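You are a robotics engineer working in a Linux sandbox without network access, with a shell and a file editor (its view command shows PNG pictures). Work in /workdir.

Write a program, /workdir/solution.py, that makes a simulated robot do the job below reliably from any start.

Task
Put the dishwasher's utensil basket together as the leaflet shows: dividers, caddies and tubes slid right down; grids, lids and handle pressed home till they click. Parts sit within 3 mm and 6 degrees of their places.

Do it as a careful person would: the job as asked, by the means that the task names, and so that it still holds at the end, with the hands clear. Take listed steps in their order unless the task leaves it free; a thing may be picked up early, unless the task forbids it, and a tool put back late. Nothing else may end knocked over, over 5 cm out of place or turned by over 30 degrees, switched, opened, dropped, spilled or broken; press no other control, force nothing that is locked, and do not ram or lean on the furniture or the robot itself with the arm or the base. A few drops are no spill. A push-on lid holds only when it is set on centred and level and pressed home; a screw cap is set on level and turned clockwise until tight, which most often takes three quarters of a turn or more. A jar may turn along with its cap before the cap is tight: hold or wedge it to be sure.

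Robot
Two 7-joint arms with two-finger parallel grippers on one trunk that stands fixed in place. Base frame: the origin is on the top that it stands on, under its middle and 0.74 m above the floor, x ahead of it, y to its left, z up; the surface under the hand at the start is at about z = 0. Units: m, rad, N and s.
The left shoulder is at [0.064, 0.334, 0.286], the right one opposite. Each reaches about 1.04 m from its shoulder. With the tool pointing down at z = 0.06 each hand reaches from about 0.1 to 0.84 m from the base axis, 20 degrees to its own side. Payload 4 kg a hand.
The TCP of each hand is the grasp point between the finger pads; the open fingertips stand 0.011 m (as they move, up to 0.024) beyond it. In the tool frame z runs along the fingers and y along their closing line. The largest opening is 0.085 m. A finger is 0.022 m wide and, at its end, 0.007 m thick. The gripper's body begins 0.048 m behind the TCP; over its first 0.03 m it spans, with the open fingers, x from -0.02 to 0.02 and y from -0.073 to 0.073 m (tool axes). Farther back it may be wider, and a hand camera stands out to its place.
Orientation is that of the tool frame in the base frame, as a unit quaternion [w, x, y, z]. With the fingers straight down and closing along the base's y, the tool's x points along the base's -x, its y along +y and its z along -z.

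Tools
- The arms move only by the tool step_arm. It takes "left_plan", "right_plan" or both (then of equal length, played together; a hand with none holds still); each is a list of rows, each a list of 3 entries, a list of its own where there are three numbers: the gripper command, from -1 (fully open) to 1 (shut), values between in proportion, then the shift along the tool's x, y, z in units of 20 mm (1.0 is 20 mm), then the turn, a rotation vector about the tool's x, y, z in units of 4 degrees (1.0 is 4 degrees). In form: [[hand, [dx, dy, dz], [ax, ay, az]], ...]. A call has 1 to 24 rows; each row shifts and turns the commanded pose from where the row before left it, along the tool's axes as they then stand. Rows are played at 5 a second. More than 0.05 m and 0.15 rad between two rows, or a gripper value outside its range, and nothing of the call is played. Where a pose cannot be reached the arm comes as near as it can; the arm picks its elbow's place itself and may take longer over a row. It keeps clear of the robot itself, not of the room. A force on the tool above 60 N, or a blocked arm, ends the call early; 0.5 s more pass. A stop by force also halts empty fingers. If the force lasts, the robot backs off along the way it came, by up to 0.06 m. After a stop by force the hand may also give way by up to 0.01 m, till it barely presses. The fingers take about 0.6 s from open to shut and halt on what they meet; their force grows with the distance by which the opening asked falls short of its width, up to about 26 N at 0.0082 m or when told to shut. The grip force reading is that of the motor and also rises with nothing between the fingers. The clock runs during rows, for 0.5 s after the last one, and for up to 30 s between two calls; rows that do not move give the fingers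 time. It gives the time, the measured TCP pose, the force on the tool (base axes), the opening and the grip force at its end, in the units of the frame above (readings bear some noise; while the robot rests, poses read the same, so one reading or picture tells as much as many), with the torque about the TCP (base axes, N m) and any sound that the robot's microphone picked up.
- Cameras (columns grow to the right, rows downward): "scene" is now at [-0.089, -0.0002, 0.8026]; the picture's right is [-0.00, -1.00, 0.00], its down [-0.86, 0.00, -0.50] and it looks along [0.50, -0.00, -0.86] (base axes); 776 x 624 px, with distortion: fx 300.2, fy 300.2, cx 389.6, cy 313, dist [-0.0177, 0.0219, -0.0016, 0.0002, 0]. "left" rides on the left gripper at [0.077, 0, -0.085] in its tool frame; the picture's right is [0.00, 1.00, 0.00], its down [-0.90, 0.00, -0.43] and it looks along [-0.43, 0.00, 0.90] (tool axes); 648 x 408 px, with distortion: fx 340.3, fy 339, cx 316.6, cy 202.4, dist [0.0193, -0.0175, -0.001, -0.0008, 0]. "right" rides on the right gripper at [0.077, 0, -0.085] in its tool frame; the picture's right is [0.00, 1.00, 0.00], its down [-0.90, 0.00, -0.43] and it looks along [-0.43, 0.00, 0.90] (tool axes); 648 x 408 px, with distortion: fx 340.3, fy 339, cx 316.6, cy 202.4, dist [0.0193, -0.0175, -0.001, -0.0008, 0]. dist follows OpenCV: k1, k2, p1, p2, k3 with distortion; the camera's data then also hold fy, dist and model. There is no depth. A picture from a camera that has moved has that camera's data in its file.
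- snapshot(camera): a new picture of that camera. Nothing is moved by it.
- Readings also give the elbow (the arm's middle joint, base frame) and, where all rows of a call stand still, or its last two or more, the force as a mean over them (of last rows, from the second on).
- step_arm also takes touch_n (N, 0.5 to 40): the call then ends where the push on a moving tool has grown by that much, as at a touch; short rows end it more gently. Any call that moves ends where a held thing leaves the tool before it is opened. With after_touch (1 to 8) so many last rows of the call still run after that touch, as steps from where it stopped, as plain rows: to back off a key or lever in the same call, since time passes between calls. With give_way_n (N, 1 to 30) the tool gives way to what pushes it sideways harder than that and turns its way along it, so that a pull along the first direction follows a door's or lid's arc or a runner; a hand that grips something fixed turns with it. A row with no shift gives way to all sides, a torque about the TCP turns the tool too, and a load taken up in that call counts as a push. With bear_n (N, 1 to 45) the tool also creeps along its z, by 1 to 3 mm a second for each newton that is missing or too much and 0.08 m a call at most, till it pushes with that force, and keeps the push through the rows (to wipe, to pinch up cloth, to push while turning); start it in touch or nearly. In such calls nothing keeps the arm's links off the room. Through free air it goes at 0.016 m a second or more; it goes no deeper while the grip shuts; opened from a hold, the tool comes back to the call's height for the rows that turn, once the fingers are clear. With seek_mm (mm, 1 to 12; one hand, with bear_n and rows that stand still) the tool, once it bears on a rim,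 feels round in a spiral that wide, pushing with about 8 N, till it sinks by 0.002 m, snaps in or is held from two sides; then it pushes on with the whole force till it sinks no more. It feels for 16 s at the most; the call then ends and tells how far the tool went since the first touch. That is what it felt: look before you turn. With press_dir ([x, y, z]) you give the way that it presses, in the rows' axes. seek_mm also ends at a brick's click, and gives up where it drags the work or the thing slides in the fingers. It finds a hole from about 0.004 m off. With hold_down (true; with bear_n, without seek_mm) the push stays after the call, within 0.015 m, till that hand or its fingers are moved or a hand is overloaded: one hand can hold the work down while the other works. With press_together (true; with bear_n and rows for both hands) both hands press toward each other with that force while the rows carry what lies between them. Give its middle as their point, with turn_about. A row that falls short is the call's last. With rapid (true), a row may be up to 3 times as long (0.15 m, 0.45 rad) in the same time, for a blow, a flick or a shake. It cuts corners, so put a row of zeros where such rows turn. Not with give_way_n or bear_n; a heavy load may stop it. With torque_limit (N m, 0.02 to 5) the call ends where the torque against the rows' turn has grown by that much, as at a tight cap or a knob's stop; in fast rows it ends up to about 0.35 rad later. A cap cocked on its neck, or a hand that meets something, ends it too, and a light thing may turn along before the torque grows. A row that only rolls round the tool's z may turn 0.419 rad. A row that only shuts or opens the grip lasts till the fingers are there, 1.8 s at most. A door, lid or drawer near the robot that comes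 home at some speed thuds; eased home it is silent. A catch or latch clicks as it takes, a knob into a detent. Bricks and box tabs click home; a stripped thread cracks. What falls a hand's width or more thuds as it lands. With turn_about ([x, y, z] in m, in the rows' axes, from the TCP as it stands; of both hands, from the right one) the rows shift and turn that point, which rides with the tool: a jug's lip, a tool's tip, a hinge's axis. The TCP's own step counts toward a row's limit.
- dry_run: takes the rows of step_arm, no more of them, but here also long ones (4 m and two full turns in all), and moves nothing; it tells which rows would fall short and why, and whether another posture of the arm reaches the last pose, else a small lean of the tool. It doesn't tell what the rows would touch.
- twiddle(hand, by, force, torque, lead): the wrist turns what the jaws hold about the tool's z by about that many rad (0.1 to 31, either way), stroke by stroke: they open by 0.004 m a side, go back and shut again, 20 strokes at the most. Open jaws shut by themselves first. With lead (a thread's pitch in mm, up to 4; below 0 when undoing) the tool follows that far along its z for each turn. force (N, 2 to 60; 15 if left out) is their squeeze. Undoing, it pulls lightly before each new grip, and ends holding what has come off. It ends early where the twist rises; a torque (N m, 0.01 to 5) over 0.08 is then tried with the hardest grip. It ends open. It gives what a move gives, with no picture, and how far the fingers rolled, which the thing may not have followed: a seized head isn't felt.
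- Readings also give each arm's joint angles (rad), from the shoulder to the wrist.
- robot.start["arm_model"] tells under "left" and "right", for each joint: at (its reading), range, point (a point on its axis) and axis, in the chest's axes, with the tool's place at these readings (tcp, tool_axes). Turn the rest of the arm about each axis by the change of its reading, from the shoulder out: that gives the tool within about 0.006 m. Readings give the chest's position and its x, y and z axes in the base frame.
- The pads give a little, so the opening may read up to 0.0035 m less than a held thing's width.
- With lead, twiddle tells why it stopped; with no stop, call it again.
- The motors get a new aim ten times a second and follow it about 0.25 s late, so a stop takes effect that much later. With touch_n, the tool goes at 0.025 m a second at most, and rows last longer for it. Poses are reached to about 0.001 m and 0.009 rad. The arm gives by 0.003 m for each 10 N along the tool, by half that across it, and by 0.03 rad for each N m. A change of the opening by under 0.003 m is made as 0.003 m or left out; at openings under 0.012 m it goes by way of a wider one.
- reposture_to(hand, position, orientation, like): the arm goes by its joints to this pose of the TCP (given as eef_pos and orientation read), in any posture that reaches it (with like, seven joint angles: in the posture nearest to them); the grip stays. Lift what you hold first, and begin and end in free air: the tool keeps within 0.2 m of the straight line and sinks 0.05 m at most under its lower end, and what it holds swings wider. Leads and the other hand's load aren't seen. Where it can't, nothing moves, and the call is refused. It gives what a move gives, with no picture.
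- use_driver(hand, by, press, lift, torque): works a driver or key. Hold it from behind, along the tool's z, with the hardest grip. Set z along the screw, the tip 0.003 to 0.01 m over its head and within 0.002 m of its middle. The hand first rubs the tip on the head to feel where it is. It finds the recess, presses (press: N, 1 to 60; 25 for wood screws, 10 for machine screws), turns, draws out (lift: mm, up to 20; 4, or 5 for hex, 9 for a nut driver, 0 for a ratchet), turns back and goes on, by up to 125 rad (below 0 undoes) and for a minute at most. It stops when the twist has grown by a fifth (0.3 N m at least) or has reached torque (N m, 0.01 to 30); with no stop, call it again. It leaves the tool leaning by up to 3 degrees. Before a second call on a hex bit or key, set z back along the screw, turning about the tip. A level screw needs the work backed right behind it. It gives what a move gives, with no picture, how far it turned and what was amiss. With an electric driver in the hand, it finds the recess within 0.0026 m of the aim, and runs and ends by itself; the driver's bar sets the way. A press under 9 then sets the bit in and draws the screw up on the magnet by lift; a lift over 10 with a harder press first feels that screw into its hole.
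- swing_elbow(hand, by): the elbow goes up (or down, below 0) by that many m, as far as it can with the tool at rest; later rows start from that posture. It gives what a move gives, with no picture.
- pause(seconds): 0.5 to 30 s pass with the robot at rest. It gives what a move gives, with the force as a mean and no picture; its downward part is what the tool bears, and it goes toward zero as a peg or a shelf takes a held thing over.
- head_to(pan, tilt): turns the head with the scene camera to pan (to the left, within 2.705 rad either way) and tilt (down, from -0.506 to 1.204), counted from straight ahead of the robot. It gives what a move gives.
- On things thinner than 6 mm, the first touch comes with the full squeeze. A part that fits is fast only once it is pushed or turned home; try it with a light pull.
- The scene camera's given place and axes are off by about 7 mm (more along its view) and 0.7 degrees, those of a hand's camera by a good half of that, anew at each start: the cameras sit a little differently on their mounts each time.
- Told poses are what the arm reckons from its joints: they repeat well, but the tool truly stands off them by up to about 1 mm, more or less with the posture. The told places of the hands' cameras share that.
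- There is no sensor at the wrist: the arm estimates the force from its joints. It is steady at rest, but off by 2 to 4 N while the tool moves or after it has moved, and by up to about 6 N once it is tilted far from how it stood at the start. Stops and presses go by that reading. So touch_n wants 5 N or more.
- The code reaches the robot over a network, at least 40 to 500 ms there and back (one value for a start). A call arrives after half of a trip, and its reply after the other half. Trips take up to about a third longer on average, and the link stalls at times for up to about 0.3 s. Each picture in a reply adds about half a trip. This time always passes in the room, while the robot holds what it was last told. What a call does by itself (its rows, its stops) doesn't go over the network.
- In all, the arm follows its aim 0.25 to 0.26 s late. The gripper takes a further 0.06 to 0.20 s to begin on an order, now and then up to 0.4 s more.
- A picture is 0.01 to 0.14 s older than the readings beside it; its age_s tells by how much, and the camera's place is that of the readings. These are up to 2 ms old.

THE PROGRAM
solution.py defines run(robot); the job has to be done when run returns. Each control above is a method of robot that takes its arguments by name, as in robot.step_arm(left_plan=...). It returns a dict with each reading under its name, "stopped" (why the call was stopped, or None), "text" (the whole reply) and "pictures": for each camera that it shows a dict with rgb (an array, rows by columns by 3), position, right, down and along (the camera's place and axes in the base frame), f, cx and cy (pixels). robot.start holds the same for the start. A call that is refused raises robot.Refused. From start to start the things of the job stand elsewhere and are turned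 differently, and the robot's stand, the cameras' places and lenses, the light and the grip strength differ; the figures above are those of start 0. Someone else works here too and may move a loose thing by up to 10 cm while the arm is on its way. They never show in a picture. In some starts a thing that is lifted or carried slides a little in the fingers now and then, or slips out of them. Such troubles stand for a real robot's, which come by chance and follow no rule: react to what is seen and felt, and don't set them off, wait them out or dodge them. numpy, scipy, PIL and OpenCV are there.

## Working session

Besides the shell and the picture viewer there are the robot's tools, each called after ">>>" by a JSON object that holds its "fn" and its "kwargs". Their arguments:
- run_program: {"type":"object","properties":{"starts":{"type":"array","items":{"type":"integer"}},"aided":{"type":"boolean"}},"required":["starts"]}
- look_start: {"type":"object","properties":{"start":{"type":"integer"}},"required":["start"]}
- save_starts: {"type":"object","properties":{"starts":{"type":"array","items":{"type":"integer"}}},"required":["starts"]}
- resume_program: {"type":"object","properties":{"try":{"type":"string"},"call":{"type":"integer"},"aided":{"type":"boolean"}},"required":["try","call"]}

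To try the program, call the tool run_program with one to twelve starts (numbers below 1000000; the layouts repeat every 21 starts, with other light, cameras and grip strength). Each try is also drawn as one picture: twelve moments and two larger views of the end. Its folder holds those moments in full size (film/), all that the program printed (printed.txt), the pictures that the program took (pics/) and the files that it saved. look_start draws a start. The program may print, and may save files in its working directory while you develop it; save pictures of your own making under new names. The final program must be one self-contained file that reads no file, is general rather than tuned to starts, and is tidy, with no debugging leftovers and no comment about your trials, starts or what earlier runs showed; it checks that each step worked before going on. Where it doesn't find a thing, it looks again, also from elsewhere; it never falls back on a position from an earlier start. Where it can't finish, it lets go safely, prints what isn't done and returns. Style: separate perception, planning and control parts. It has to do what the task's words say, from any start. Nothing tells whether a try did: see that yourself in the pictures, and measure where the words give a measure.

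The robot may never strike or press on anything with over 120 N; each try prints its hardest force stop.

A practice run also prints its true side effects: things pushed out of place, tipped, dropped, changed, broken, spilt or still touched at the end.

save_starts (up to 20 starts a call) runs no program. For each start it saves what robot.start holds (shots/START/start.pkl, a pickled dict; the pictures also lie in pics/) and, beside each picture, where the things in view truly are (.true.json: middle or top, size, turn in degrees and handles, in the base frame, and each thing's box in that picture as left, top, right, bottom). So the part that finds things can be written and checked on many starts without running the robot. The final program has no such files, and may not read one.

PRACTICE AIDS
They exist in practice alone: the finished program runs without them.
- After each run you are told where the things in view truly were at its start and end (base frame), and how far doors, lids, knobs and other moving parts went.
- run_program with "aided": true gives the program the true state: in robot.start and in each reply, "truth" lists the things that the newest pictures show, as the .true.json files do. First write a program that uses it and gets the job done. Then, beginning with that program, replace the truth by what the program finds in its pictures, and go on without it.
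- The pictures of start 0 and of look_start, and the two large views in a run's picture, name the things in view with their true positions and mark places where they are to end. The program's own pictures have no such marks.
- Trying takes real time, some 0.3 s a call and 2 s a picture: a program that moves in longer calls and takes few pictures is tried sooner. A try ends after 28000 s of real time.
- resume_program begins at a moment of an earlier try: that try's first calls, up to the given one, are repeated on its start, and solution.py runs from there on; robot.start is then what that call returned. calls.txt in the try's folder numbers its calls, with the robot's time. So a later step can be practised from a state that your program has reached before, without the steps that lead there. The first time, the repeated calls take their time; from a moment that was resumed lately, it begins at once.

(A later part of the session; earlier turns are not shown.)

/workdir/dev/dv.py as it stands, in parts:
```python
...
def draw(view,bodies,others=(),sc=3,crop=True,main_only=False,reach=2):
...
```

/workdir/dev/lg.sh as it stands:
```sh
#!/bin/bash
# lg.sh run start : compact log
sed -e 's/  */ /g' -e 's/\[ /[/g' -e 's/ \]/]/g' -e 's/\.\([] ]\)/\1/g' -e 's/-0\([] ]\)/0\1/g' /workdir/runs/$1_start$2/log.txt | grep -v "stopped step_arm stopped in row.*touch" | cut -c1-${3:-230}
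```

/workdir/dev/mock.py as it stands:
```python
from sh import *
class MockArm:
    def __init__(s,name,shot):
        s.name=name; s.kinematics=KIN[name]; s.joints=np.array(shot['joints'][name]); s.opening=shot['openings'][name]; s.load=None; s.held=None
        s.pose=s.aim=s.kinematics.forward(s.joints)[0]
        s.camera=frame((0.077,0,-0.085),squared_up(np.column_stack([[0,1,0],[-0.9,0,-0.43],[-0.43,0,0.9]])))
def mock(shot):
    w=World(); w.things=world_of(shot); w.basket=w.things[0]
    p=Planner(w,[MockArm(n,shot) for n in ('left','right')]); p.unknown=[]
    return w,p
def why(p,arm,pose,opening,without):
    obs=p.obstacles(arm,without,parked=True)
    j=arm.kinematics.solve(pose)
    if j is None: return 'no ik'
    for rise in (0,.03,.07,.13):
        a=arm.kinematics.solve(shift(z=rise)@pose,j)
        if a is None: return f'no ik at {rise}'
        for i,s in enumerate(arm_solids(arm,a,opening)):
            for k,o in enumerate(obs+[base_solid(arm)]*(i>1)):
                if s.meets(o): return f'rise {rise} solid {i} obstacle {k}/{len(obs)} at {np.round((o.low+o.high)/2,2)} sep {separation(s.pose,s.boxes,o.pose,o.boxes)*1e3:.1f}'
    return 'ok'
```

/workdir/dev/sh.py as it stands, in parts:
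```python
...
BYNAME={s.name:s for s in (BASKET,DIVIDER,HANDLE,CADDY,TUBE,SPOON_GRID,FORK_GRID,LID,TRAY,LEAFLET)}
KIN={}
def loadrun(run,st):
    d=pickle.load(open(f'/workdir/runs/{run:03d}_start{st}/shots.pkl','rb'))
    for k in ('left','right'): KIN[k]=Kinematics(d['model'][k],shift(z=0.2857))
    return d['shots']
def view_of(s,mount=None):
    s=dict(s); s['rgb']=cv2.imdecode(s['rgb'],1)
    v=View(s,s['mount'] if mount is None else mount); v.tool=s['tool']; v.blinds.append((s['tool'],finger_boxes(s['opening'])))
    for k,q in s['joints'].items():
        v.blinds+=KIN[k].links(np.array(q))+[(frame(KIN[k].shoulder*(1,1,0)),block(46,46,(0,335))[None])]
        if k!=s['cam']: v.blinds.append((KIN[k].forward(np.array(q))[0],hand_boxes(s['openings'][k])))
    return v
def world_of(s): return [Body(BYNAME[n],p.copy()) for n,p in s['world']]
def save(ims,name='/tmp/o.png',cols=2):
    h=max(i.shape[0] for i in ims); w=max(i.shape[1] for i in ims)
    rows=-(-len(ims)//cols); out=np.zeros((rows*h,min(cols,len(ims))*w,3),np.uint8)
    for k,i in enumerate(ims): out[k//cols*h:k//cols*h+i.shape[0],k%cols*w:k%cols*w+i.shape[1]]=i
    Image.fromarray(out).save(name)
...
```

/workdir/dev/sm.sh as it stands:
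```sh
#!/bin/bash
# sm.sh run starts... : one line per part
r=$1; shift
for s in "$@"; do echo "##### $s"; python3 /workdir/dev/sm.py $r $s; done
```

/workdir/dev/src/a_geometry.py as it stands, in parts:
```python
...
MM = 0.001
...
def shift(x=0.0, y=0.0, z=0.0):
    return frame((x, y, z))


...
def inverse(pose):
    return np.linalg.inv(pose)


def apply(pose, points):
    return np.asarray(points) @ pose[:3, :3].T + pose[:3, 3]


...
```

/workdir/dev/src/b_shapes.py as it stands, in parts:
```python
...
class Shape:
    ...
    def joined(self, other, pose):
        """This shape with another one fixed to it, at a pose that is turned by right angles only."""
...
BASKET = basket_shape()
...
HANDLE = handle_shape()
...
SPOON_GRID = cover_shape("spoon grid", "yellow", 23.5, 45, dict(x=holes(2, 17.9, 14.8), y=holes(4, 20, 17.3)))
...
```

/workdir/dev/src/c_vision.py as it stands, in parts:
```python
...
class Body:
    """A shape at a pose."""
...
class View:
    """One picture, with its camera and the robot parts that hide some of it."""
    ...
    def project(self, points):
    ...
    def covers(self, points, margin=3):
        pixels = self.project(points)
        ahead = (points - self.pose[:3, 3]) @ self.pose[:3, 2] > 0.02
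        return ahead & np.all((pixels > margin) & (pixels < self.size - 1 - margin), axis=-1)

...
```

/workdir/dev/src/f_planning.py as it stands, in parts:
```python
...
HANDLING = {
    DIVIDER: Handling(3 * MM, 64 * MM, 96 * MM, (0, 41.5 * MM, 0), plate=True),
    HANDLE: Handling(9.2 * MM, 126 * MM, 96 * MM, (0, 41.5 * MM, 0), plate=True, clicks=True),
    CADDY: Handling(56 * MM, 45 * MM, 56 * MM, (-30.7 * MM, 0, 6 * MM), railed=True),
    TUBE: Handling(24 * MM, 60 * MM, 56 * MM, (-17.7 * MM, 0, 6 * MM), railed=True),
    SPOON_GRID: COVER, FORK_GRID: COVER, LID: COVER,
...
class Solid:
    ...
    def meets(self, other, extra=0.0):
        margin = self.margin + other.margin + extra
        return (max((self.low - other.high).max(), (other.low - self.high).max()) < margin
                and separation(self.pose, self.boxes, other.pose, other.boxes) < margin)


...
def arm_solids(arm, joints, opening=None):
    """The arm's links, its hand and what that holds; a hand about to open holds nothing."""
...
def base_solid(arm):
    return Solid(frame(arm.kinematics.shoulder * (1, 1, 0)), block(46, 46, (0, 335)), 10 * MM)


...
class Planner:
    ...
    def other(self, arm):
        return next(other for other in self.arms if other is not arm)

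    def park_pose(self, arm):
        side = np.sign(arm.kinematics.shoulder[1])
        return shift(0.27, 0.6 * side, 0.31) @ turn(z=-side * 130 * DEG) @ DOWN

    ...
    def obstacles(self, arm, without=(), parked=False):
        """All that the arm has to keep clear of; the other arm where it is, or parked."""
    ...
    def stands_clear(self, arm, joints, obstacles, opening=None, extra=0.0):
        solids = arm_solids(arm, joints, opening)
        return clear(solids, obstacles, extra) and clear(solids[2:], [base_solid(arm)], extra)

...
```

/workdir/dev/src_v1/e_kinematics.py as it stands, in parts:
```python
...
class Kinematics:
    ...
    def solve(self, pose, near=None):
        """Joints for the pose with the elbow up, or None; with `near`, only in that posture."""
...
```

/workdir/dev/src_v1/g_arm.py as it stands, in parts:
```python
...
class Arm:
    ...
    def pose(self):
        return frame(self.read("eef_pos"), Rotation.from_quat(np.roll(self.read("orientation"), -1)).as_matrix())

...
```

```bash
cd /workdir/dev; ./sm.sh 14 3 4 5 6 7 8 | cut -c1-420; ls ../runs/014_start7; tail -5 ../runs/014_start7/printed.txt | cut -c1-600
```

```text
##### 3
 <slide basket left [ 0. -10. 0. 0. 0. 0.]@p16> <slid 0.78 [-1.3 -0.7 0. -0. -0. 0.2]@p18>
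c64 p18 divider l: HELD@p21[3,0,0,0,0,0].. ok
c104 p27 divider l:... ok
c143 p36 spoon grid r: <TROUBLE the left arm finds no way to its goal@p37>
c165 p38 spoon grid l:... click ok
c207 p47 spoon grid r L12:... <short right step_arm [0.1 0.1 3.9 0.1 0.1 0.1] [ 0.88 0.8 0.03 1.24 -0.23 0.98 -2.1 ]@p54> click ok
c250 p56 fork grid r: <TROUBLE the left arm finds no way to its goal@p57>
c274 p58 fork grid l:... click ok
c317 p67 fork grid l:... click ok
c358 p76 caddy l: HELD@p79[-1,-1,3,0,-1,0]... ok
c403 p87 caddy l STOPOVER L22: <TROUBLE the right arm finds no way to its goal@p87>
c405 p87 caddy l STOPOVER L22: <TROUBLE the right arm finds no way to its goal@p87>
c405 p87 caddy l STOPOVER L22: <TROUBLE the right arm finds no way to its goal@p87>
c405 p87 caddy l STOPOVER L22: <TROUBLE the right arm finds no way to its goal@p87>
c405 p87 caddy l STOPOVER L22: <TROUBLE the right arm finds no way to its goal@p87>
c405 p87 caddy l STOPOVER L22: <TROUBLE the right arm finds no way to its goal@p87>
c405 p87 caddy l STOPOVER L22: <TROUBLE the right arm finds no way to its goal@p87>
c405 p87 caddy l STOPOVER L22: <TROUBLE the right arm finds no way to its goal@p87>
c405 p87 caddy l STOPOVER L22: <TROUBLE the right arm finds no way to its goal@p87> <GIVEN UP a caddy could not be put in@p87>
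c405 p87 caddy lid r: <TROUBLE the left arm finds no way to its goal@p88>
c430 p89 caddy lid l:... click ok
c474 p98 tube r:... seat[0.52,-0.8,0.3,-0.6,0.3,1.0,-0.3]
c511 p107 tube r:... ok
c548 p116 handle l:... click seat[0.55,-1.8,0.1,-1.2,0.0,1.2,-0.1] <cpu 128@p125>
##### 4

c52 p16 divider l: HELD@p19[-3,0,0,0,0,0].. ok
c90 p25 divider l:... ok
c130 p34 spoon grid r: <TROUBLE the left arm finds no way to its goal@p35>
c152 p36 spoon grid l:..... click ok
c204 p49 spoon grid r L12:... click ok
c249 p58 fork grid l:.... click seat[0.66,2.1,-0.4,1.5,0.1,0.2,-0.2]
c298 p69 fork grid l L22: <TROUBLE the right arm finds no way to its goal@p70>
c324 p71 fork grid l:... click ok
c365 p80 caddy l:... ok <TROUBLE the caddy is out of reach@p89> <GIVEN UP a caddy could not be put in@p89>
c408 p89 caddy lid r: <TROUBLE the left arm finds no way to its goal@p90>
c433 p91 caddy lid l:..... click ok
c487 p104 tube r:... ok
c524 p113 tube r:... seat[0.51,-0.7,-0.4,-0.6,0.1,1.2,-0.5]
c561 p122 handle l: see0.48[-1,-1,1,0,0,0,2,0,-1,0] <TROUBLE the handle isn't where it was@p123>
c577 p126 handle l: see0.53[0,-1,0,0,0,0,2,-1,-1,0] <TROUBLE the handle isn't where it was@p127>
c591 p130 handle l: see0.51[0,0,1,0,0,0,2,0,-1,0] <TROUBLE the handle isn't where it was@p131>
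c605 p134 handle l: see0.47[0,0,1,0,0,0,2,0,-1,0] <TROUBLE the handle isn't where it was@p135>
c619 p138 handle l: see0.48[-1,0,1,0,0,0,2,0,-1,0] <TROUBLE the handle isn't where it was@p139>
c633 p142 handle l: see0.5[0,1,1,0,0,0,2,0,-1,0] <TROUBLE the handle isn't where it was@p143>
c647 p146 handle l: see0.51[0,1,1,0,0,0,2,0,-1,0] <TROUBLE the handle isn't where it was@p147>
c661 p150 handle l: see0.5[0,0,1,0,0,0,2,0,-1,0] <TROUBLE the handle isn't where it was@p151>
c675 p154 handle l: see0.53[-1,-1,1,0,0,0,2,0,-1,0] <TROUBLE the handle isn't where it was@p155>
c689 p158 handle l: see0.49[0,0,1,0,0,0,2,0,-1,0] <TROUBLE the handle isn't where it was@p159> <GIVEN UP a handle could not be put in@p159> <cpu 158@p159>
##### 5
 <slide basket left [ 0. -40. 0. 0. 0. 0.]@p16> <slid 0.73 [ 1.8 0.3 0. -0. 0. -0.3]@p18>
c64 p18 divider l:... ok
c104 p27 divider l:...... ok
c158 p42 spoon grid r: <TROUBLE the left arm finds no way to its goal@p43>
c182 p44 spoon grid l:.... click ok
c229 p55 spoon grid l: <TROUBLE the right arm finds no way to its goal@p56>
c253 p57 spoon grid l: <TROUBLE the right arm finds no way to its goal@p59>
c278 p60 spoon grid l: <TROUBLE the right arm finds no way to its goal@p61>
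c300 p62 spoon grid l: <TROUBLE the right arm finds no way to its goal@p63>
c322 p64 spoon grid l: <TROUBLE the right arm finds no way to its goal@p66>
c347 p67 spoon grid l: <TROUBLE the right arm finds no way to its goal@p68>
c369 p69 spoon grid l: <TROUBLE the right arm finds no way to its goal@p70>
c391 p71 spoon grid l: <TROUBLE the right arm finds no way to its goal@p73> <GIVEN UP a spoon grid could not be put in@p73>
c416 p74 fork grid l: HELD@p77[-2,0,1,0,-3,0].. click ok
c460 p83 fork grid l L12: <TROUBLE the right arm finds no way to its goal@p83>
c461 p83 fork grid l L12: <TROUBLE the right arm finds no way to its goal@p83>
c461 p83 fork grid l L12: <TROUBLE the right arm finds no way to its goal@p83>
c461 p83 fork grid l L12: <TROUBLE the right arm finds no way to its goal@p83>
c461 p83 fork grid l L12: <TROUBLE the right arm finds no way to its goal@p83>
c461 p83 fork grid l L12: <TROUBLE the right arm finds no way to its goal@p83>
c461 p83 fork grid l L12: <TROUBLE the right arm finds no way to its goal@p83>
c461 p83 fork grid l L12: <TROUBLE the right arm finds no way to its goal@p83>
c461 p83 fork grid l L12: <TROUBLE the right arm finds no way to its goal@p83> <GIVEN UP a fork grid could not be put in@p83>
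c461 p83 caddy r L12: <TROUBLE the left arm finds no way to its goal@p84>
c487 p85 caddy l:... ok
c526 p94 caddy l STOPOVER L12: <TROUBLE the right arm finds no way to its goal@p94>
c528 p94 caddy l STOPOVER L12: <TROUBLE the right arm finds no way to its goal@p94>
c528 p94 caddy l STOPOVER L12: <TROUBLE the right arm finds no way to its goal@p94>
c528 p94 caddy l STOPOVER L12: <TROUBLE the right arm finds no way to its goal@p94>
c528 p94 caddy l STOPOVER L12: <TROUBLE the right arm finds no way to its goal@p94>
c528 p94 caddy l STOPOVER L12: <TROUBLE the right arm finds no way to its goal@p94>
c528 p94 caddy l STOPOVER L12: <TROUBLE the right arm finds no way to its goal@p94>
c528 p94 caddy l STOPOVER L12: <TROUBLE the right arm finds no way to its goal@p94> <GIVEN UP a caddy could not be put in@p94>
c528 p94 caddy lid r: <TROUBLE the left arm finds no way to its goal@p95>
c553 p96 caddy lid l:... <short left step_arm [ 0. 0.1 3.9 -0.1 -0.2 -0. ] [ 0.72 0.76 -0.01 1.42 0.01 0.96 0.65]@p103> click ok
c598 p105 tube r:... seat[0.43,-0.8,-0.1,0.5,-0.2,0.8,-0.3]
c635 p114 tube r:.... seat[0.39,-2.1,0.9,-1.0,0.7,-1.3,0.0]
c677 p125 handle l: HELD@p128[-4,-1,-1,1,0,0].... STUCK@p136... STUCK@p142... STUCK@p148... STUCK@p154... STUCK@p160 <TROUBLE the handle doesn't go in@p160> <Traceback (most recent call last):@p160>
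  File "solution.py", line 2061, in run
  STATE['job'] = Job(robot); STATE['job'].run()
  ~~~~~~~~~~~~~~~~^^
  File "solution.py", line 1933, in run
  self.do_step(step)
  ~~~~~~~~~~~~^^^^^^
  File "solution.py", line 2050, in do_step
  _do_step(self, step)
  ~~~~~~~~^^^^^^^^^^^^
  File "solution.py", line 1945, in do_step
  self.empty_hands()
  ~~~~~~~~~~~~~~~~^^
  File "solution.py", line 1993, in empty_hands
  spot = next(self.planner.free_spots(arm.load.shape, []))
  StopIteration
   <cpu 151@p160>
##### 6

c52 p16 divider l:.... ok
c95 p27 divider l:.... ok
c137 p38 spoon grid r:... click ok
c182 p47 spoon grid r L12: <TROUBLE the left arm finds no way to its goal@p47>
c184 p47 spoon grid r L12: <TROUBLE the left arm finds no way to its goal@p47>
c184 p47 spoon grid r L12: <TROUBLE the left arm finds no way to its goal@p47>
c184 p47 spoon grid r L12: <TROUBLE the left arm finds no way to its goal@p47>
c184 p47 spoon grid r L12: <TROUBLE the left arm finds no way to its goal@p47>
c184 p47 spoon grid r L12: <TROUBLE the left arm finds no way to its goal@p47>
c184 p47 spoon grid r L12: <TROUBLE the left arm finds no way to its goal@p47>
c184 p47 spoon grid r L12: <TROUBLE the left arm finds no way to its goal@p47>
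c184 p47 spoon grid r L12: <TROUBLE the left arm finds no way to its goal@p47> <GIVEN UP a spoon grid could not be put in@p47>
c184 p47 fork grid r: <TROUBLE the left arm finds no way to its goal@p47>
c184 p47 fork grid r: <TROUBLE the left arm finds no way to its goal@p47>
c184 p47 fork grid r: <TROUBLE the left arm finds no way to its goal@p47>
c184 p47 fork grid r: <TROUBLE the left arm finds no way to its goal@p47>
c184 p47 fork grid r: <TROUBLE the left arm finds no way to its goal@p47>
c184 p47 fork grid r: <TROUBLE the left arm finds no way to its goal@p47>
c184 p47 fork grid r: <TROUBLE the left arm finds no way to its goal@p47>
c184 p47 fork grid r: <TROUBLE the left arm finds no way to its goal@p47>
c184 p47 fork grid r: <TROUBLE the left arm finds no way to its goal@p47>
c184 p47 fork grid r: <TROUBLE the left arm finds no way to its goal@p47> <GIVEN UP a fork grid could not be put in@p47>
c184 p47 caddy l:... ok
c226 p56 caddy l STOPOVER L22: <TROUBLE the right arm finds no way to its goal@p56>
c228 p56 caddy l STOPOVER L22: <TROUBLE the right arm finds no way to its goal@p56>
c228 p56 caddy l STOPOVER L22: <TROUBLE the right arm finds no way to its goal@p56>
c228 p56 caddy l STOPOVER L22: <TROUBLE the right arm finds no way to its goal@p56>
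c228 p56 caddy l STOPOVER L22: <TROUBLE the right arm finds no way to its goal@p56>
c228 p56 caddy l STOPOVER L22: <TROUBLE the right arm finds no way to its goal@p56>
c228 p56 caddy l STOPOVER L22: <TROUBLE the right arm finds no way to its goal@p56>
c228 p56 caddy l STOPOVER L22: <TROUBLE the right arm finds no way to its goal@p56>
c228 p56 caddy l STOPOVER L22: <TROUBLE the right arm finds no way to its goal@p56> <GIVEN UP a caddy could not be put in@p56>
c228 p56 caddy lid r: <TROUBLE the left arm finds no way to its goal@p57>
c253 p58 caddy lid l:... click ok
c298 p67 tube r:... seat[0.4,-1.5,0.4,-1.9,0.2,0.1,-0.8]
c335 p76 tube r:.... seat[0.52,-0.9,-0.5,-0.3,0.3,1.3,-0.7]
c377 p87 handle l: HELD@p91[3,0,-1,0,1,2]... STUCK@p97... <short left step_arm [-1.8 -0.9 -2.4 0.2 0.1 -0. ] [ 0.45 0.49 -0.03 1.71 0.01 0.94 -0.52]@p103> click ok <cpu 111@p105>
##### 7

c52 p16 divider l: <stopped reposture_to stopped (left hand): the held thing left the tool; the commanded pose is now the measured@p17> <TROUBLE the divider slipped out of the left hand@p17>
c74 p20 divider l: HELD@p23[-1,0,3,0,1,0].. down61.0 down60.5 down59.9 seat[0.61,1.4,-0.3,2.4,-0.7,-0.6,0.3] seat[0.62,1.3,-0.2,2.2,-0.5,-0.7,0.1] seat[0.61,0.5,-0.4,14.0,-1.6,-0.7,-0.6] <TROUBLE the divider doesn't sit right@p33> <slide basket left [-90. 10. 0. 0. -0. -8.]@p33> <slid 0.58 [0.5 0. 0. 0. 0. 0.2]@p35>
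c150 p35 divider l: see0.2[0,-1,0,0,0,0,93,-40,31,-82] <TROUBLE the divider isn't where it was@p36> <TROUBLE no divider is to be seen@p55> <TROUBLE no divider is to be seen@p71> <TROUBLE no divider is to be seen@p87> <TROUBLE no divider is to be seen@p103> <TROUBLE no divider is to be seen@p119> <TROUBLE no divider is to be seen@p135> <TROUBLE no divider is to be seen@p151> <GIVEN UP a divider could not be put in@p15
c528 p151 spoon grid r: <TROUBLE the left arm finds no way to its goal@p152>
c549 p153 spoon grid l: <host 0.41 [-15.1 14.7 0. 0. -0. -1.5]@p156> <TROUBLE the basket isn't where it was@p156> <follow basket 0.6633910759559669 [-8.6 51.3 -0.1 0. 0. -0.8]@p160>
c587 p160 spoon grid l: <host 0.43 [14.6 0.2 0.1 -0. 0. 0.3]@p163> <TROUBLE the basket isn't where it was@p163> <follow basket 0.6719077739213978 [22. 44. -0.1 0. 0. 0.3]@p167> <slide basket left [ 0. -50. 0. 0. 0. 0.]@p167> <slid 0.58 [ 0.4 -0.6 0.1 -0. -0. 0.2]@p169>
c636 p169 spoon grid r: <TROUBLE the left arm finds no way to its goal@p170> <heard thud@p170> <stopped reposture_to stopped (right hand): the held thing left the tool; the commanded pose is now the measure@p170> <TROUBLE the spoon grid slipped out of the right hand@p170>
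c663 p173 spoon grid l: <host 0.23 [-0.2 0.1 0. 0. -0. 0.2]@p176> <TROUBLE the basket isn't where it was@p176> <follow basket 0.6751083305169013 [ 49.7 -12. -0. 0. 0. 20.6]@p180> <slide basket left [-85. 0. 0. -0. 0. -16.]@p180> <slid 0.57 [ 0.6 -0. 0.1 -0. -0. 0.3]@p182>
c716 p182 spoon grid l: <TROUBLE the left hand was held up on its way@p182>
c722 p182 spoon grid l: <TROUBLE the left hand was held up on its way@p182>
c727 p182 spoon grid l: <TROUBLE the left hand was held up on its way@p182>
c732 p182 spoon grid l: <TROUBLE the left hand was held up on its way@p182> <GIVEN UP a spoon grid could not be put in@p182>
c737 p182 fork grid r: <TROUBLE the left arm finds no way to its goal@p183>
c761 p184 fork grid l: <host 0.36 [-14. -8.5 -0. 0. -0. -9.3]@p187> <TROUBLE the basket isn't where it was@p187> <follow basket 0.6439981193671876 [-57.1 0.5 -0. -0. -0. 1.8]@p191> <slide basket left [15. 0. 0. 0. 0. 0.]@p191> <slid 0.59 [ 1.1 0.2 0.1 0. 0. -0.1]@p193>
c812 p193 fork grid l: HOST@p196[8,-4,0,0,0,0] q0.49,0.62 q0.47,0.62 q0.5,0.62 click ok
c858 p204 fork grid l: <TROUBLE the left hand was held up on its way@p205>
c878 p206 fork grid l: <host 0.17 [-16.2 12.5 -0.1 -0. -0. 12.5]@p209> <TROUBLE the basket isn't where it was@p209> <follow basket 0.652140448753999 [-66.7 151.8 -0. -0. 0. 2.2]@p213> <slide basket right [-90. -60. 0. 0. 0. 16.]@p213> <short right step_arm [ 8.7 -1.1 1.2 0.3 -0.6 -2. ] [ 1.26 0.8 -0.09 1.33 0.09 1. 0.43]@p214> <short right step_arm [10.5 -0.6 1.9 0.3 -0.9 -3.5] [ 1.27 0.8 -0.08 1.33 0.09 1. 0.41]@p21
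##### 8

c52 p16 divider l: HELD@p19[-3,0,1,0,0,0].. ok
c90 p25 divider l:... ok
c129 p34 spoon grid r: <TROUBLE the left arm finds no way to its goal@p35>
c151 p36 spoon grid l:... click ok
c193 p45 spoon grid r L12:... <short right step_arm [-0.2 0. 3.9 0.2 -0.1 -0. ] [ 0.86 0.83 0.02 1.19 -0.18 0.96 -2.36]@p52> click ok
c237 p54 fork grid r: <TROUBLE the left arm finds no way to its goal@p55>
c261 p56 fork grid l:... click ok
c303 p65 fork grid l:... click ok
c344 p74 caddy l:... ok
c386 p83 caddy l STOPOVER L12: <TROUBLE the right arm finds no way to its goal@p83>
c388 p83 caddy l STOPOVER L12: <TROUBLE the right arm finds no way to its goal@p83>
c388 p83 caddy l STOPOVER L12: <TROUBLE the right arm finds no way to its goal@p83>
c388 p83 caddy l STOPOVER L12: <TROUBLE the right arm finds no way to its goal@p83>
c388 p83 caddy l STOPOVER L12: <TROUBLE the right arm finds no way to its goal@p83>
c388 p83 caddy l STOPOVER L12: <TROUBLE the right arm finds no way to its goal@p83>
c388 p83 caddy l STOPOVER L12: <TROUBLE the right arm finds no way to its goal@p83>
c388 p83 caddy l STOPOVER L12: <TROUBLE the right arm finds no way to its goal@p83>
c388 p83 caddy l STOPOVER L12: <TROUBLE the right arm finds no way to its goal@p83> <GIVEN UP a caddy could not be put in@p83>
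c388 p83 caddy lid r: HELD@p86[-3,0,0,0,0,0].. click ok
c433 p92 tube r: <TROUBLE the left arm finds no way to its goal@p92>
c435 p92 tube r: <TROUBLE the left arm finds no way to its goal@p92>
c435 p92 tube r: <TROUBLE the left arm finds no way to its goal@p92>
c435 p92 tube r: <TROUBLE the left arm finds no way to its goal@p92>
c435 p92 tube r: <TROUBLE the left arm finds no way to its goal@p92>
c435 p92 tube r: <TROUBLE the left arm finds no way to its goal@p92>
c435 p92 tube r: <TROUBLE the left arm finds no way to its goal@p92>
c435 p92 tube r: <TROUBLE the left arm finds no way to its goal@p92>
c435 p92 tube r: <TROUBLE the left arm finds no way to its goal@p92>
c435 p92 tube r: <TROUBLE the left arm finds no way to its goal@p92> <GIVEN UP a tube could not be put in@p92>
c435 p92 handle l:..... STUCK@p103.... click seat[0.62,-1.7,0.2,-2.0,0.0,1.1,0.3] <cpu 127@p113>
calls.txt
film
film.png
log.txt
pics
printed.txt
shots.pkl
solution.py
Not done: divider, divider, spoon grid, spoon grid, fork grid, caddy, caddy, caddy lid, caddy lid, tube, tube, handle
```

View /workdir/start0/pics/000_scene.png

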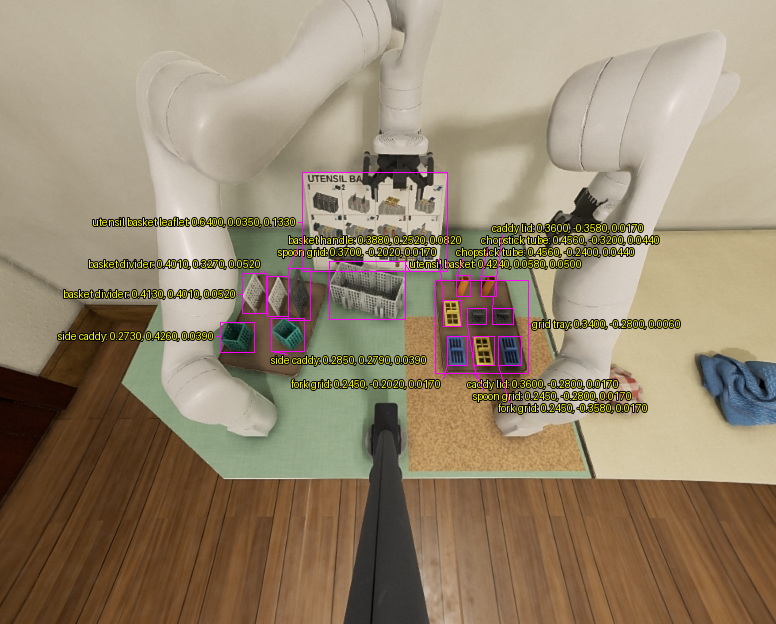

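```bash
cd /workdir/dev; cat > u1.py <<'E'
from mock import *
import time
def blame(p,arm,a,b):
    obs=p.obstacles(arm); out=[]
    n=3+int(np.abs(a-b).max()/0.04)
    for sh_ in np.linspace(0,1,n):
        j=a+sh_*(b-a); ex=min(10*MM,50*MM*min(sh_,1-sh_))
        for i,s in enumerate(arm_solids(arm,j)):
            for k,o in enumerate(obs+[base_solid(arm)]*(i>1)):
                if s.meets(o,ex): out.append((round(sh_,2),i,k))
    return out
for st,k,name in ((3,87,'right'),(6,47,'left'),(8,92,'left'),(5,83,'right')):
    sh=loadrun(14,st); w,p=mock(sh[k]); arm=[a for a in p.arms if a.name==name][0]
    goal=p.park_pose(arm); j=arm.kinematics.solve(goal)
    print(st,name,np.round(arm.joints,2),np.round(j,2),np.round(arm.pose[:3,3],2),'other',np.round(p.other(arm).pose[:3,3],2))
    t=time.process_time(); b=blame(p,arm,arm.joints,j); print(b[:3],b[-3:],len(p.obstacles(arm)))
    obs=p.obstacles(arm); t=time.process_time()
    for _ in range(100): p.stands_clear(arm,j,obs)
    print('ms',(time.process_time()-t)*10)
print(KIN['left'].limits)
E
python3 u1.py; grep -h refused ../runs/01[34]*/log.txt | cut -c1-250 | sort | uniq -c | head
```

```text
3 right [ 0.93  0.1  -0.24  2.35  1.25  0.45  1.37] [-0.91  0.09 -0.    1.75 -0.    1.3   0.04] [ 0.33 -0.02  0.22] other [0.46 0.03 0.13]
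[(np.float64(0.06), 2, 5), (np.float64(0.09), 2, 5), (np.float64(0.11), 2, 5)] [(np.float64(0.09), 2, 5), (np.float64(0.11), 2, 5), (np.float64(0.13), 2, 5)] 19
ms 0.6852168000000014
6 left [ 1.05 -0.15 -0.04  2.44  0.94  0.61  1.55] [-0.91  0.09  0.    1.75  0.    1.3   0.04] [0.32 0.13 0.25] other [0.46 0.1  0.18]
[(np.float64(0.08), 2, 5), (np.float64(0.1), 2, 5), (np.float64(0.12), 2, 5)] [(np.float64(0.24), 2, 5), (np.float64(0.25), 2, 5), (np.float64(0.27), 2, 5)] 22
ms 0.7669821999999993
8 left [ 1.22  0.04 -0.03  2.4   1.14  0.58  1.23] [-0.91  0.09  0.    1.75 -0.    1.3   0.04] [0.31 0.07 0.22] other [0.45 0.02 0.15]
[(np.float64(0.05), 2, 5), (np.float64(0.07), 2, 5), (np.float64(0.09), 2, 5)] [(np.float64(0.09), 2, 5), (np.float64(0.11), 2, 5), (np.float64(0.13), 2, 5)] 19
ms 0.7064017999999983
5 right [1.17 0.14 0.04 1.95 0.53 0.82 1.88] [-0.91  0.09 -0.    1.75 -0.    1.3   0.04] [ 0.34 -0.    0.27] other [0.46 0.02 0.18]
[(np.float64(0.04), 2, 5), (np.float64(0.06), 2, 5), (np.float64(0.07), 2, 5)] [(np.float64(0.17), 2, 5), (np.float64(0.19), 2, 5), (np.float64(0.2), 2, 5)] 22
ms 0.7941457000000018
[[-3.05  3.05]
 [-2.2   2.2 ]
 [-3.05  3.05]
 [ 0.03  2.53]
 [-3.05  3.05]
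 [-2.04  2.04]
 [-3.05  3.05]]
```

```bash
cd /workdir/dev; ./lg.sh 014 5 | awk '/== handle/{f=1} f' | head -30; cat dv.py
```

```text
1659.7 c677 p125 == handle left from [0.391 0.321 0.08] to [0 0 0.004] 0 seat lean 0 cost 0.0
1674.5 c683 p126 see handle 0.64 [-0.1 0.5 0.2 0.6 -0.2 0.3] truth[1.5, 1.1, -1.8, -0.2] tilt 1
1680.7 c685 p126 gripped 0.0096 [0.4 0.4 -0.1 0.1 -0.1 -0.1]
1687.1 c688 p126 watcher [0.49 -0.04 0.28]
1697.4 c694 p128 work [0.74 0.69] held [-4.3 -1.4 -1.3 0.7 -0.3 0.1] host [-1.1 -0.2 0.2 0 0 0.1]
1704.7 c699 p130 work [0.75 0.7] held [0.5 -0.3 0.2 0.1 -0.3 0] host [0.5 -0.2 0 0 0 -0.1]
1704.7 c699 p130 miss [-2 1.9 -0.6 -0.5 0.5 -0.2]
1710.5 c704 p132 work [0.75 0.7] held [-0.3 -0.2 0.1 0.1 -0.1 0] host [-0.2 -0.1 0.1 0 0 0]
1710.5 c704 p132 miss [-0.3 0.4 0.3 -0.5 0.6 -0.2]
1716.3 c709 p134 work [0.76 0.7] held [0.1 0.6 0 -0.2 0.1 0.2] host [0.1 0.2 -0.1 0 0 0]
1716.3 c709 p134 miss [1.1 0.6 0.1 0.2 -0.5 -0.1]
1722.3 c714 p136 work [0.75 0.68] held [0.1 -0.4 0.3 0.1 0 0] host [0.1 -0.3 0 0 0 0]
1722.3 c714 p136 miss [-0.4 -0.3 -0.3 0.2 -0.4 -0.1]
1726.8 c715 p136 entry stopped in row 10 (left hand): [0.2 -3.8 99.9 -3.7 -0.5 0]
1731.3 c720 p138 work [0.76 0.68] held [0.1 0 -0.4 0 0 -0.1] host [-0.1 0.1 0 0 0 0]
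1737.5 c725 p140 work [0.77 0.69] held [0 0.2 0.2 -0.1 0 -0.1] host [0 0.2 0.1 0 0 0]
1737.5 c725 p140 miss [-0.9 2 -0.9 0.2 0.1 0.1]
1743.4 c730 p142 work [0.77 0.68] held [-0.4 -0.2 -0.1 0.1 0 0.1] host [-0.1 -0.3 0 0 0 0]
1743.4 c730 p142 miss [-0.2 -0.4 -0.2 0.2 0.1 0]
1747.7 c731 p142 entry stopped in row 10 (left hand): [0.7 -3 100.2 -3.6 0 0.1]
1752.5 c736 p144 work [0.76 0.69] held [0.3 0 -0.2 0 0.1 0] host [0 0.1 0 0 0 0]
1758.6 c741 p146 work [0.78 0.7] held [0.1 0.2 0 0 0 -0.1] host [0.1 0.1 0.1 0 0 0]
1758.6 c741 p146 miss [-1.3 -0.7 -1.3 -0.5 0.2 0.1]
1764.4 c746 p148 work [0.77 0.69] held [-0.3 0 0 0 0.1 0.1] host [-0.3 0 0 0 0 0]
1764.4 c746 p148 miss [-0.2 0.2 -0.3 -0.4 0.2 -0.1]
1768.6 c747 p148 entry stopped in row 9 (left hand): [0.7 -2.6 100.8 -4.3 0 0]
1773.2 c752 p150 work [0.77 0.69] held [0.4 -0.1 0 0 0 0] host [0.4 -0.2 0 0 0 0]
1779.2 c757 p152 work [0.77 0.72] held [-0.3 0 0.1 0 0.1 0.1] host [-0.2 0.1 0.1 0 0 0]
1779.2 c757 p152 miss [-0.2 -0.6 -1.7 -0.4 0.2 -0.2]
1785.1 c762 p154 work [0.75 0.7] held [-0.1 -0.1 0.1 0.1 -0.1 -0.1] host [-0.2 0 0 0 0 0]
import sys,pickle,time; sys.path.insert(0,'/workdir/dev/src')
from d_finding import *
from PIL import Image
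from meas import sheet, rect
np.set_printoptions(suppress=True,linewidth=160,precision=2)
def quatR(q): return Rotation.from_quat([q[1],q[2],q[3],q[0]]).as_matrix()
def tool(s): return frame(s['eef_pos'],quatR(s['orientation']))
def blinds0(s): return [(tool(s),finger_boxes(s['opening']))]
def draw(view,bodies,others=(),sc=3,crop=True,main_only=False,reach=2):
    im=cv2.resize(view.rgb,None,fx=sc,fy=sc,interpolation=cv2.INTER_CUBIC); allp=[]
    for b in bodies:
        e=Edges(view,b,[*others,*bodies],main_only,most=3000); o=e.match(reach); allp.append(e.pixels)
        for p,n,d in zip(e.pixels,e.across,o):
            t=n[::-1]*(1,-1)*0.8
            col=(0,0,255) if np.isnan(d) else (0,255,0) if abs(d)<0.6 else (255,0,0)
            cv2.line(im,tuple(np.round(((p-t+.5)*sc-.5)*16).astype(int)),tuple(np.round(((p+t+.5)*sc-.5)*16).astype(int)),col,1,cv2.LINE_AA,4)
    allp=np.concatenate(allp) if allp else []
    if crop and len(allp):
        lo=np.maximum((allp.min(0)-12)*sc,0).astype(int); hi=((allp.max(0)+12)*sc).astype(int); im=im[lo[1]:hi[1],lo[0]:hi[0]]
    return np.ascontiguousarray(im[::-1,::-1])
def tw(a,b): 
    t=twist_between(a,b); return np.r_[t[:3]/MM,t[3:]/DEG]
```

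```bash
cd /workdir/dev; cat > u2.py <<'E'
from sh import *
run,st,ks=int(sys.argv[1]),int(sys.argv[2]),eval(sys.argv[3])
sh=loadrun(run,st); ims=[]
for k in ks:
    s=sh[k]; v=view_of(s); own=sh[k] if s['load'] else sh[k-1]
    part=Body(BYNAME[own['load']],own['tool']@own['held']); w=world_of(s)
    key=apply(part.pose,HANDLING[part.shape].key); c=v.project(key[None])[0]
    sc=6; raw=cv2.resize(v.rgb,None,fx=sc,fy=sc,interpolation=cv2.INTER_CUBIC)[::-1,::-1]
    raw=(255*(raw/255.)**0.6).astype(np.uint8)
    bas=Body(BASKET.joined(SPOON_GRID,shift(0.026,0,.092)).joined(SPOON_GRID,shift(-0.026,0,.092)),w[0].pose)
    v.rgb=(255*(v.rgb/255.)**0.6).astype(np.uint8) if 0 else v.rgb
    im=draw(v,[part,bas],sc=sc,crop=False,main_only=True)
    x,y=((v.size-1-c)*sc).astype(int); box=np.s_[max(y-380,0):y+170,max(x-260,0):x+260]
    ims+=[raw[box],im[box]]
save(ims,cols=2)
E
python3 u2.py 14 5 "[141,142]"
```

```text
(no output)
```

View /tmp/o.png

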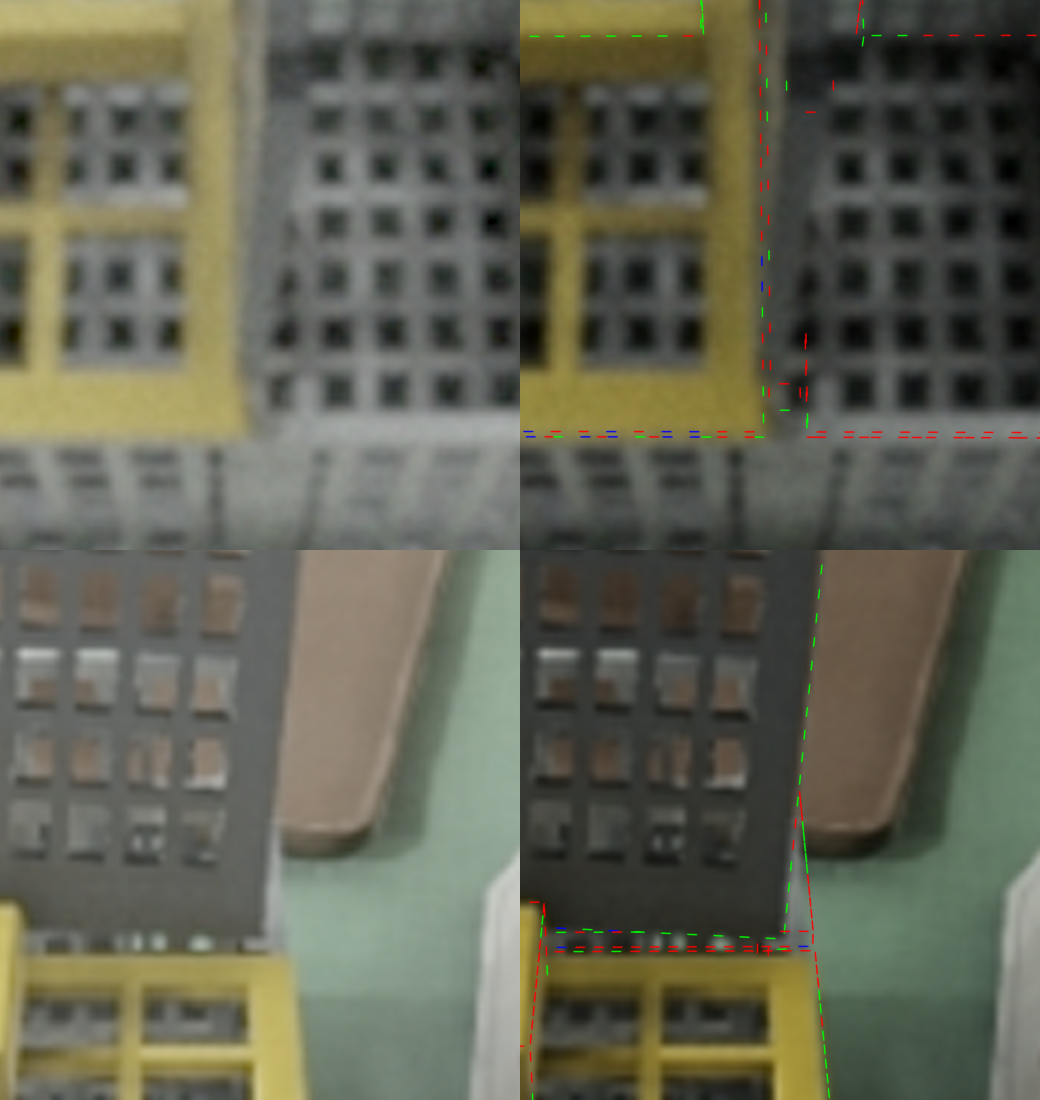

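```bash
cd /workdir/dev; cat > u3.py <<'E'
from sh import *
ims=[]
for run,st,k in eval(sys.argv[1]):
    sh=loadrun(run,st); s=sh[k]; v=view_of(s); own=sh[k] if s['load'] else sh[k-1]
    w=world_of(s)
    part=Body(BYNAME[own['load']],own['tool']@own['held']) if own['load'] else [b for b in w if b.shape is HANDLE][0]
    c=v.project(apply(part.pose,[[0,0,0.135]]))[0]
    sc=4; raw=cv2.resize(v.rgb,None,fx=sc,fy=sc,interpolation=cv2.INTER_CUBIC)[::-1,::-1]
    raw=(255*(raw/255.)**0.6).astype(np.uint8)
    im=draw(v,[part],sc=sc,crop=False,main_only=True)
    x,y=((v.size-1-c)*sc).astype(int); box=np.s_[max(y-170,0):y+330,max(x-280,0):x+280]
    ims+=[raw[box],im[box]]
save(ims,cols=2)
E
python3 u3.py "[(14,5,141),(14,5,142)]"
```

```text
(no output)
```

View /tmp/o.png

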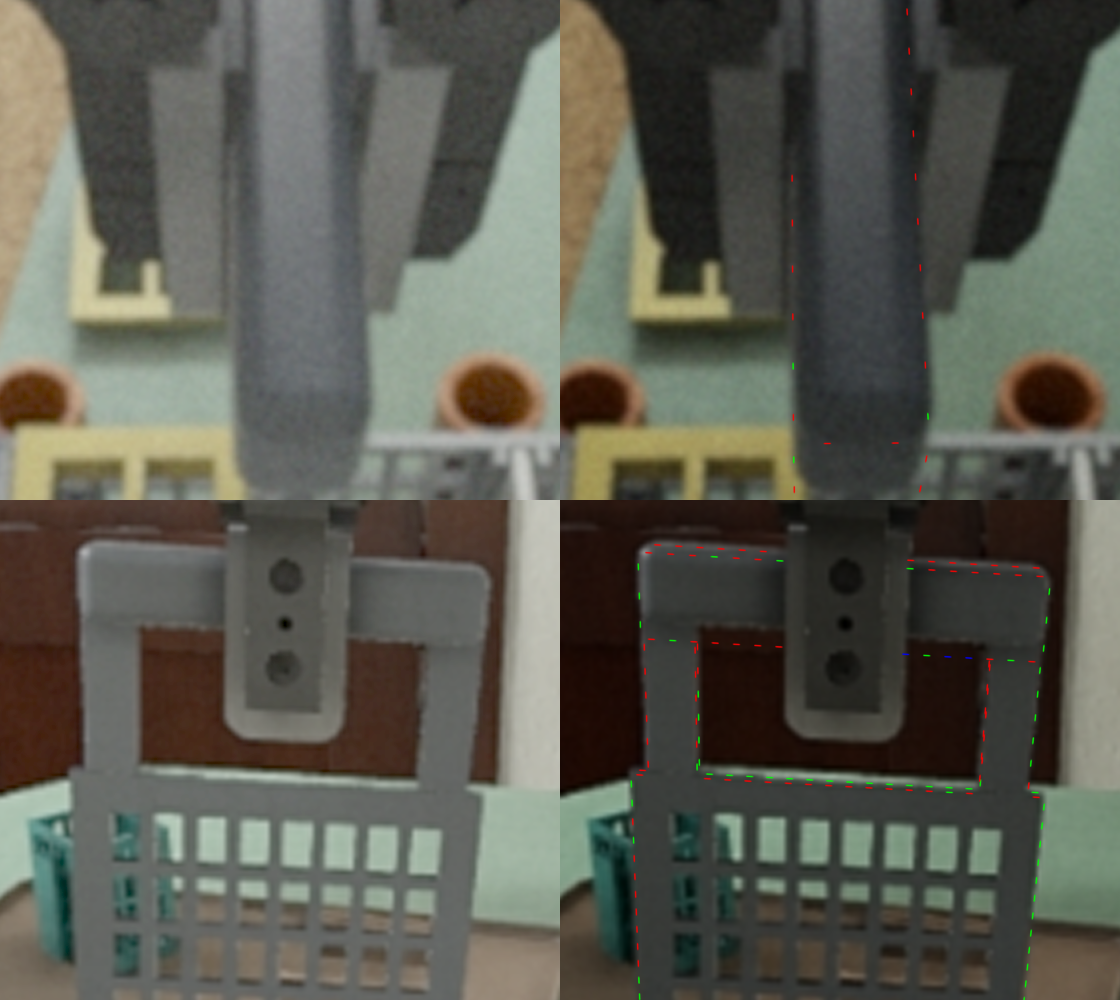

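```bash
cd /workdir/dev; cat > u4.py <<'E'
from sh import *
c=[]
for run,st in ((14,4),(14,5),(14,6),(14,8),(13,1),(14,3)):
    sh=loadrun(run,st)
    for k,s in enumerate(sh):
        if k<17 or s['load']=='handle' or sh[k-1]['load']=='handle': continue
        h=[b for b in world_of(s) if b.shape is HANDLE]
        if not h: continue
        v=View(dict(s,rgb=np.zeros((408,648,3),np.uint8)),s['mount']); p=apply(h[0].pose,[[0,0,.14]])
        if v.covers(p,50)[0]:
            e=apply(inverse(h[0].pose),v.pose[:3,3])-(0,0,.14); d=np.linalg.norm(e)
            if d<0.24: c.append((run,st,k,round(d*1e3),round(np.degrees(np.arctan2(abs(e[1]),abs(e[0])))),round(np.degrees(np.arcsin(e[2]/d)))))
for x in sorted(c,key=lambda x:x[4])[::2]: print(x,end=' ')
E
python3 u4.py
```

```text
(14, 4, 116, 137, 20, 46) (14, 4, 120, 137, 20, 46) (14, 3, 19, 142, 42, 42) (14, 8, 17, 146, 44, 41) (13, 1, 18, 151, 46, 42) (14, 3, 110, 150, 48, 43) (14, 3, 114, 150, 48, 43) (14, 5, 126, 178, 87, 64) (14, 4, 123, 173, 88, 63) (14, 4, 131, 172, 88, 64) (14, 4, 159, 173, 88, 63) (13, 1, 121, 185, 88, 64) (14, 4, 143, 173, 89, 64) (14, 4, 151, 172, 89, 63) (14, 8, 93, 173, 89, 64) (14, 8, 112, 179, 90, 64) (14, 3, 117, 170, 90, 65) 
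```

```bash
cd /workdir/dev; python3 u3.py "[(14,4,116),(14,3,110)]"
```

```text
(no output)
```

View /tmp/o.png

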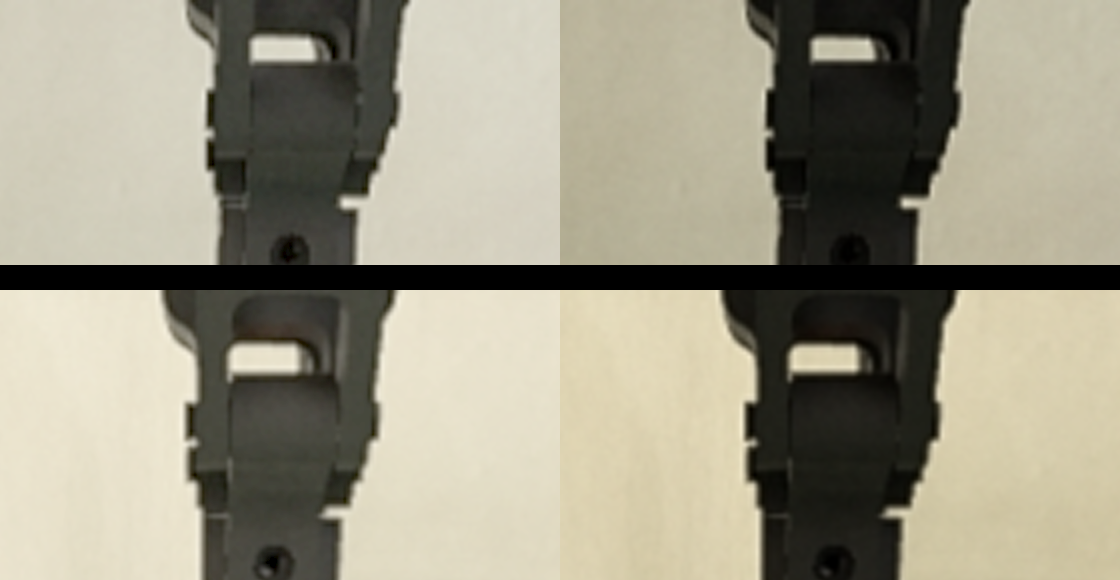

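```bash
cd /workdir/dev; sed -i "s/if own\['load'\] else \[b/if own['load']=='handle' else [b/" u3.py; python3 u3.py "[(14,4,116),(14,3,110)]"
```

```text
(no output)
```

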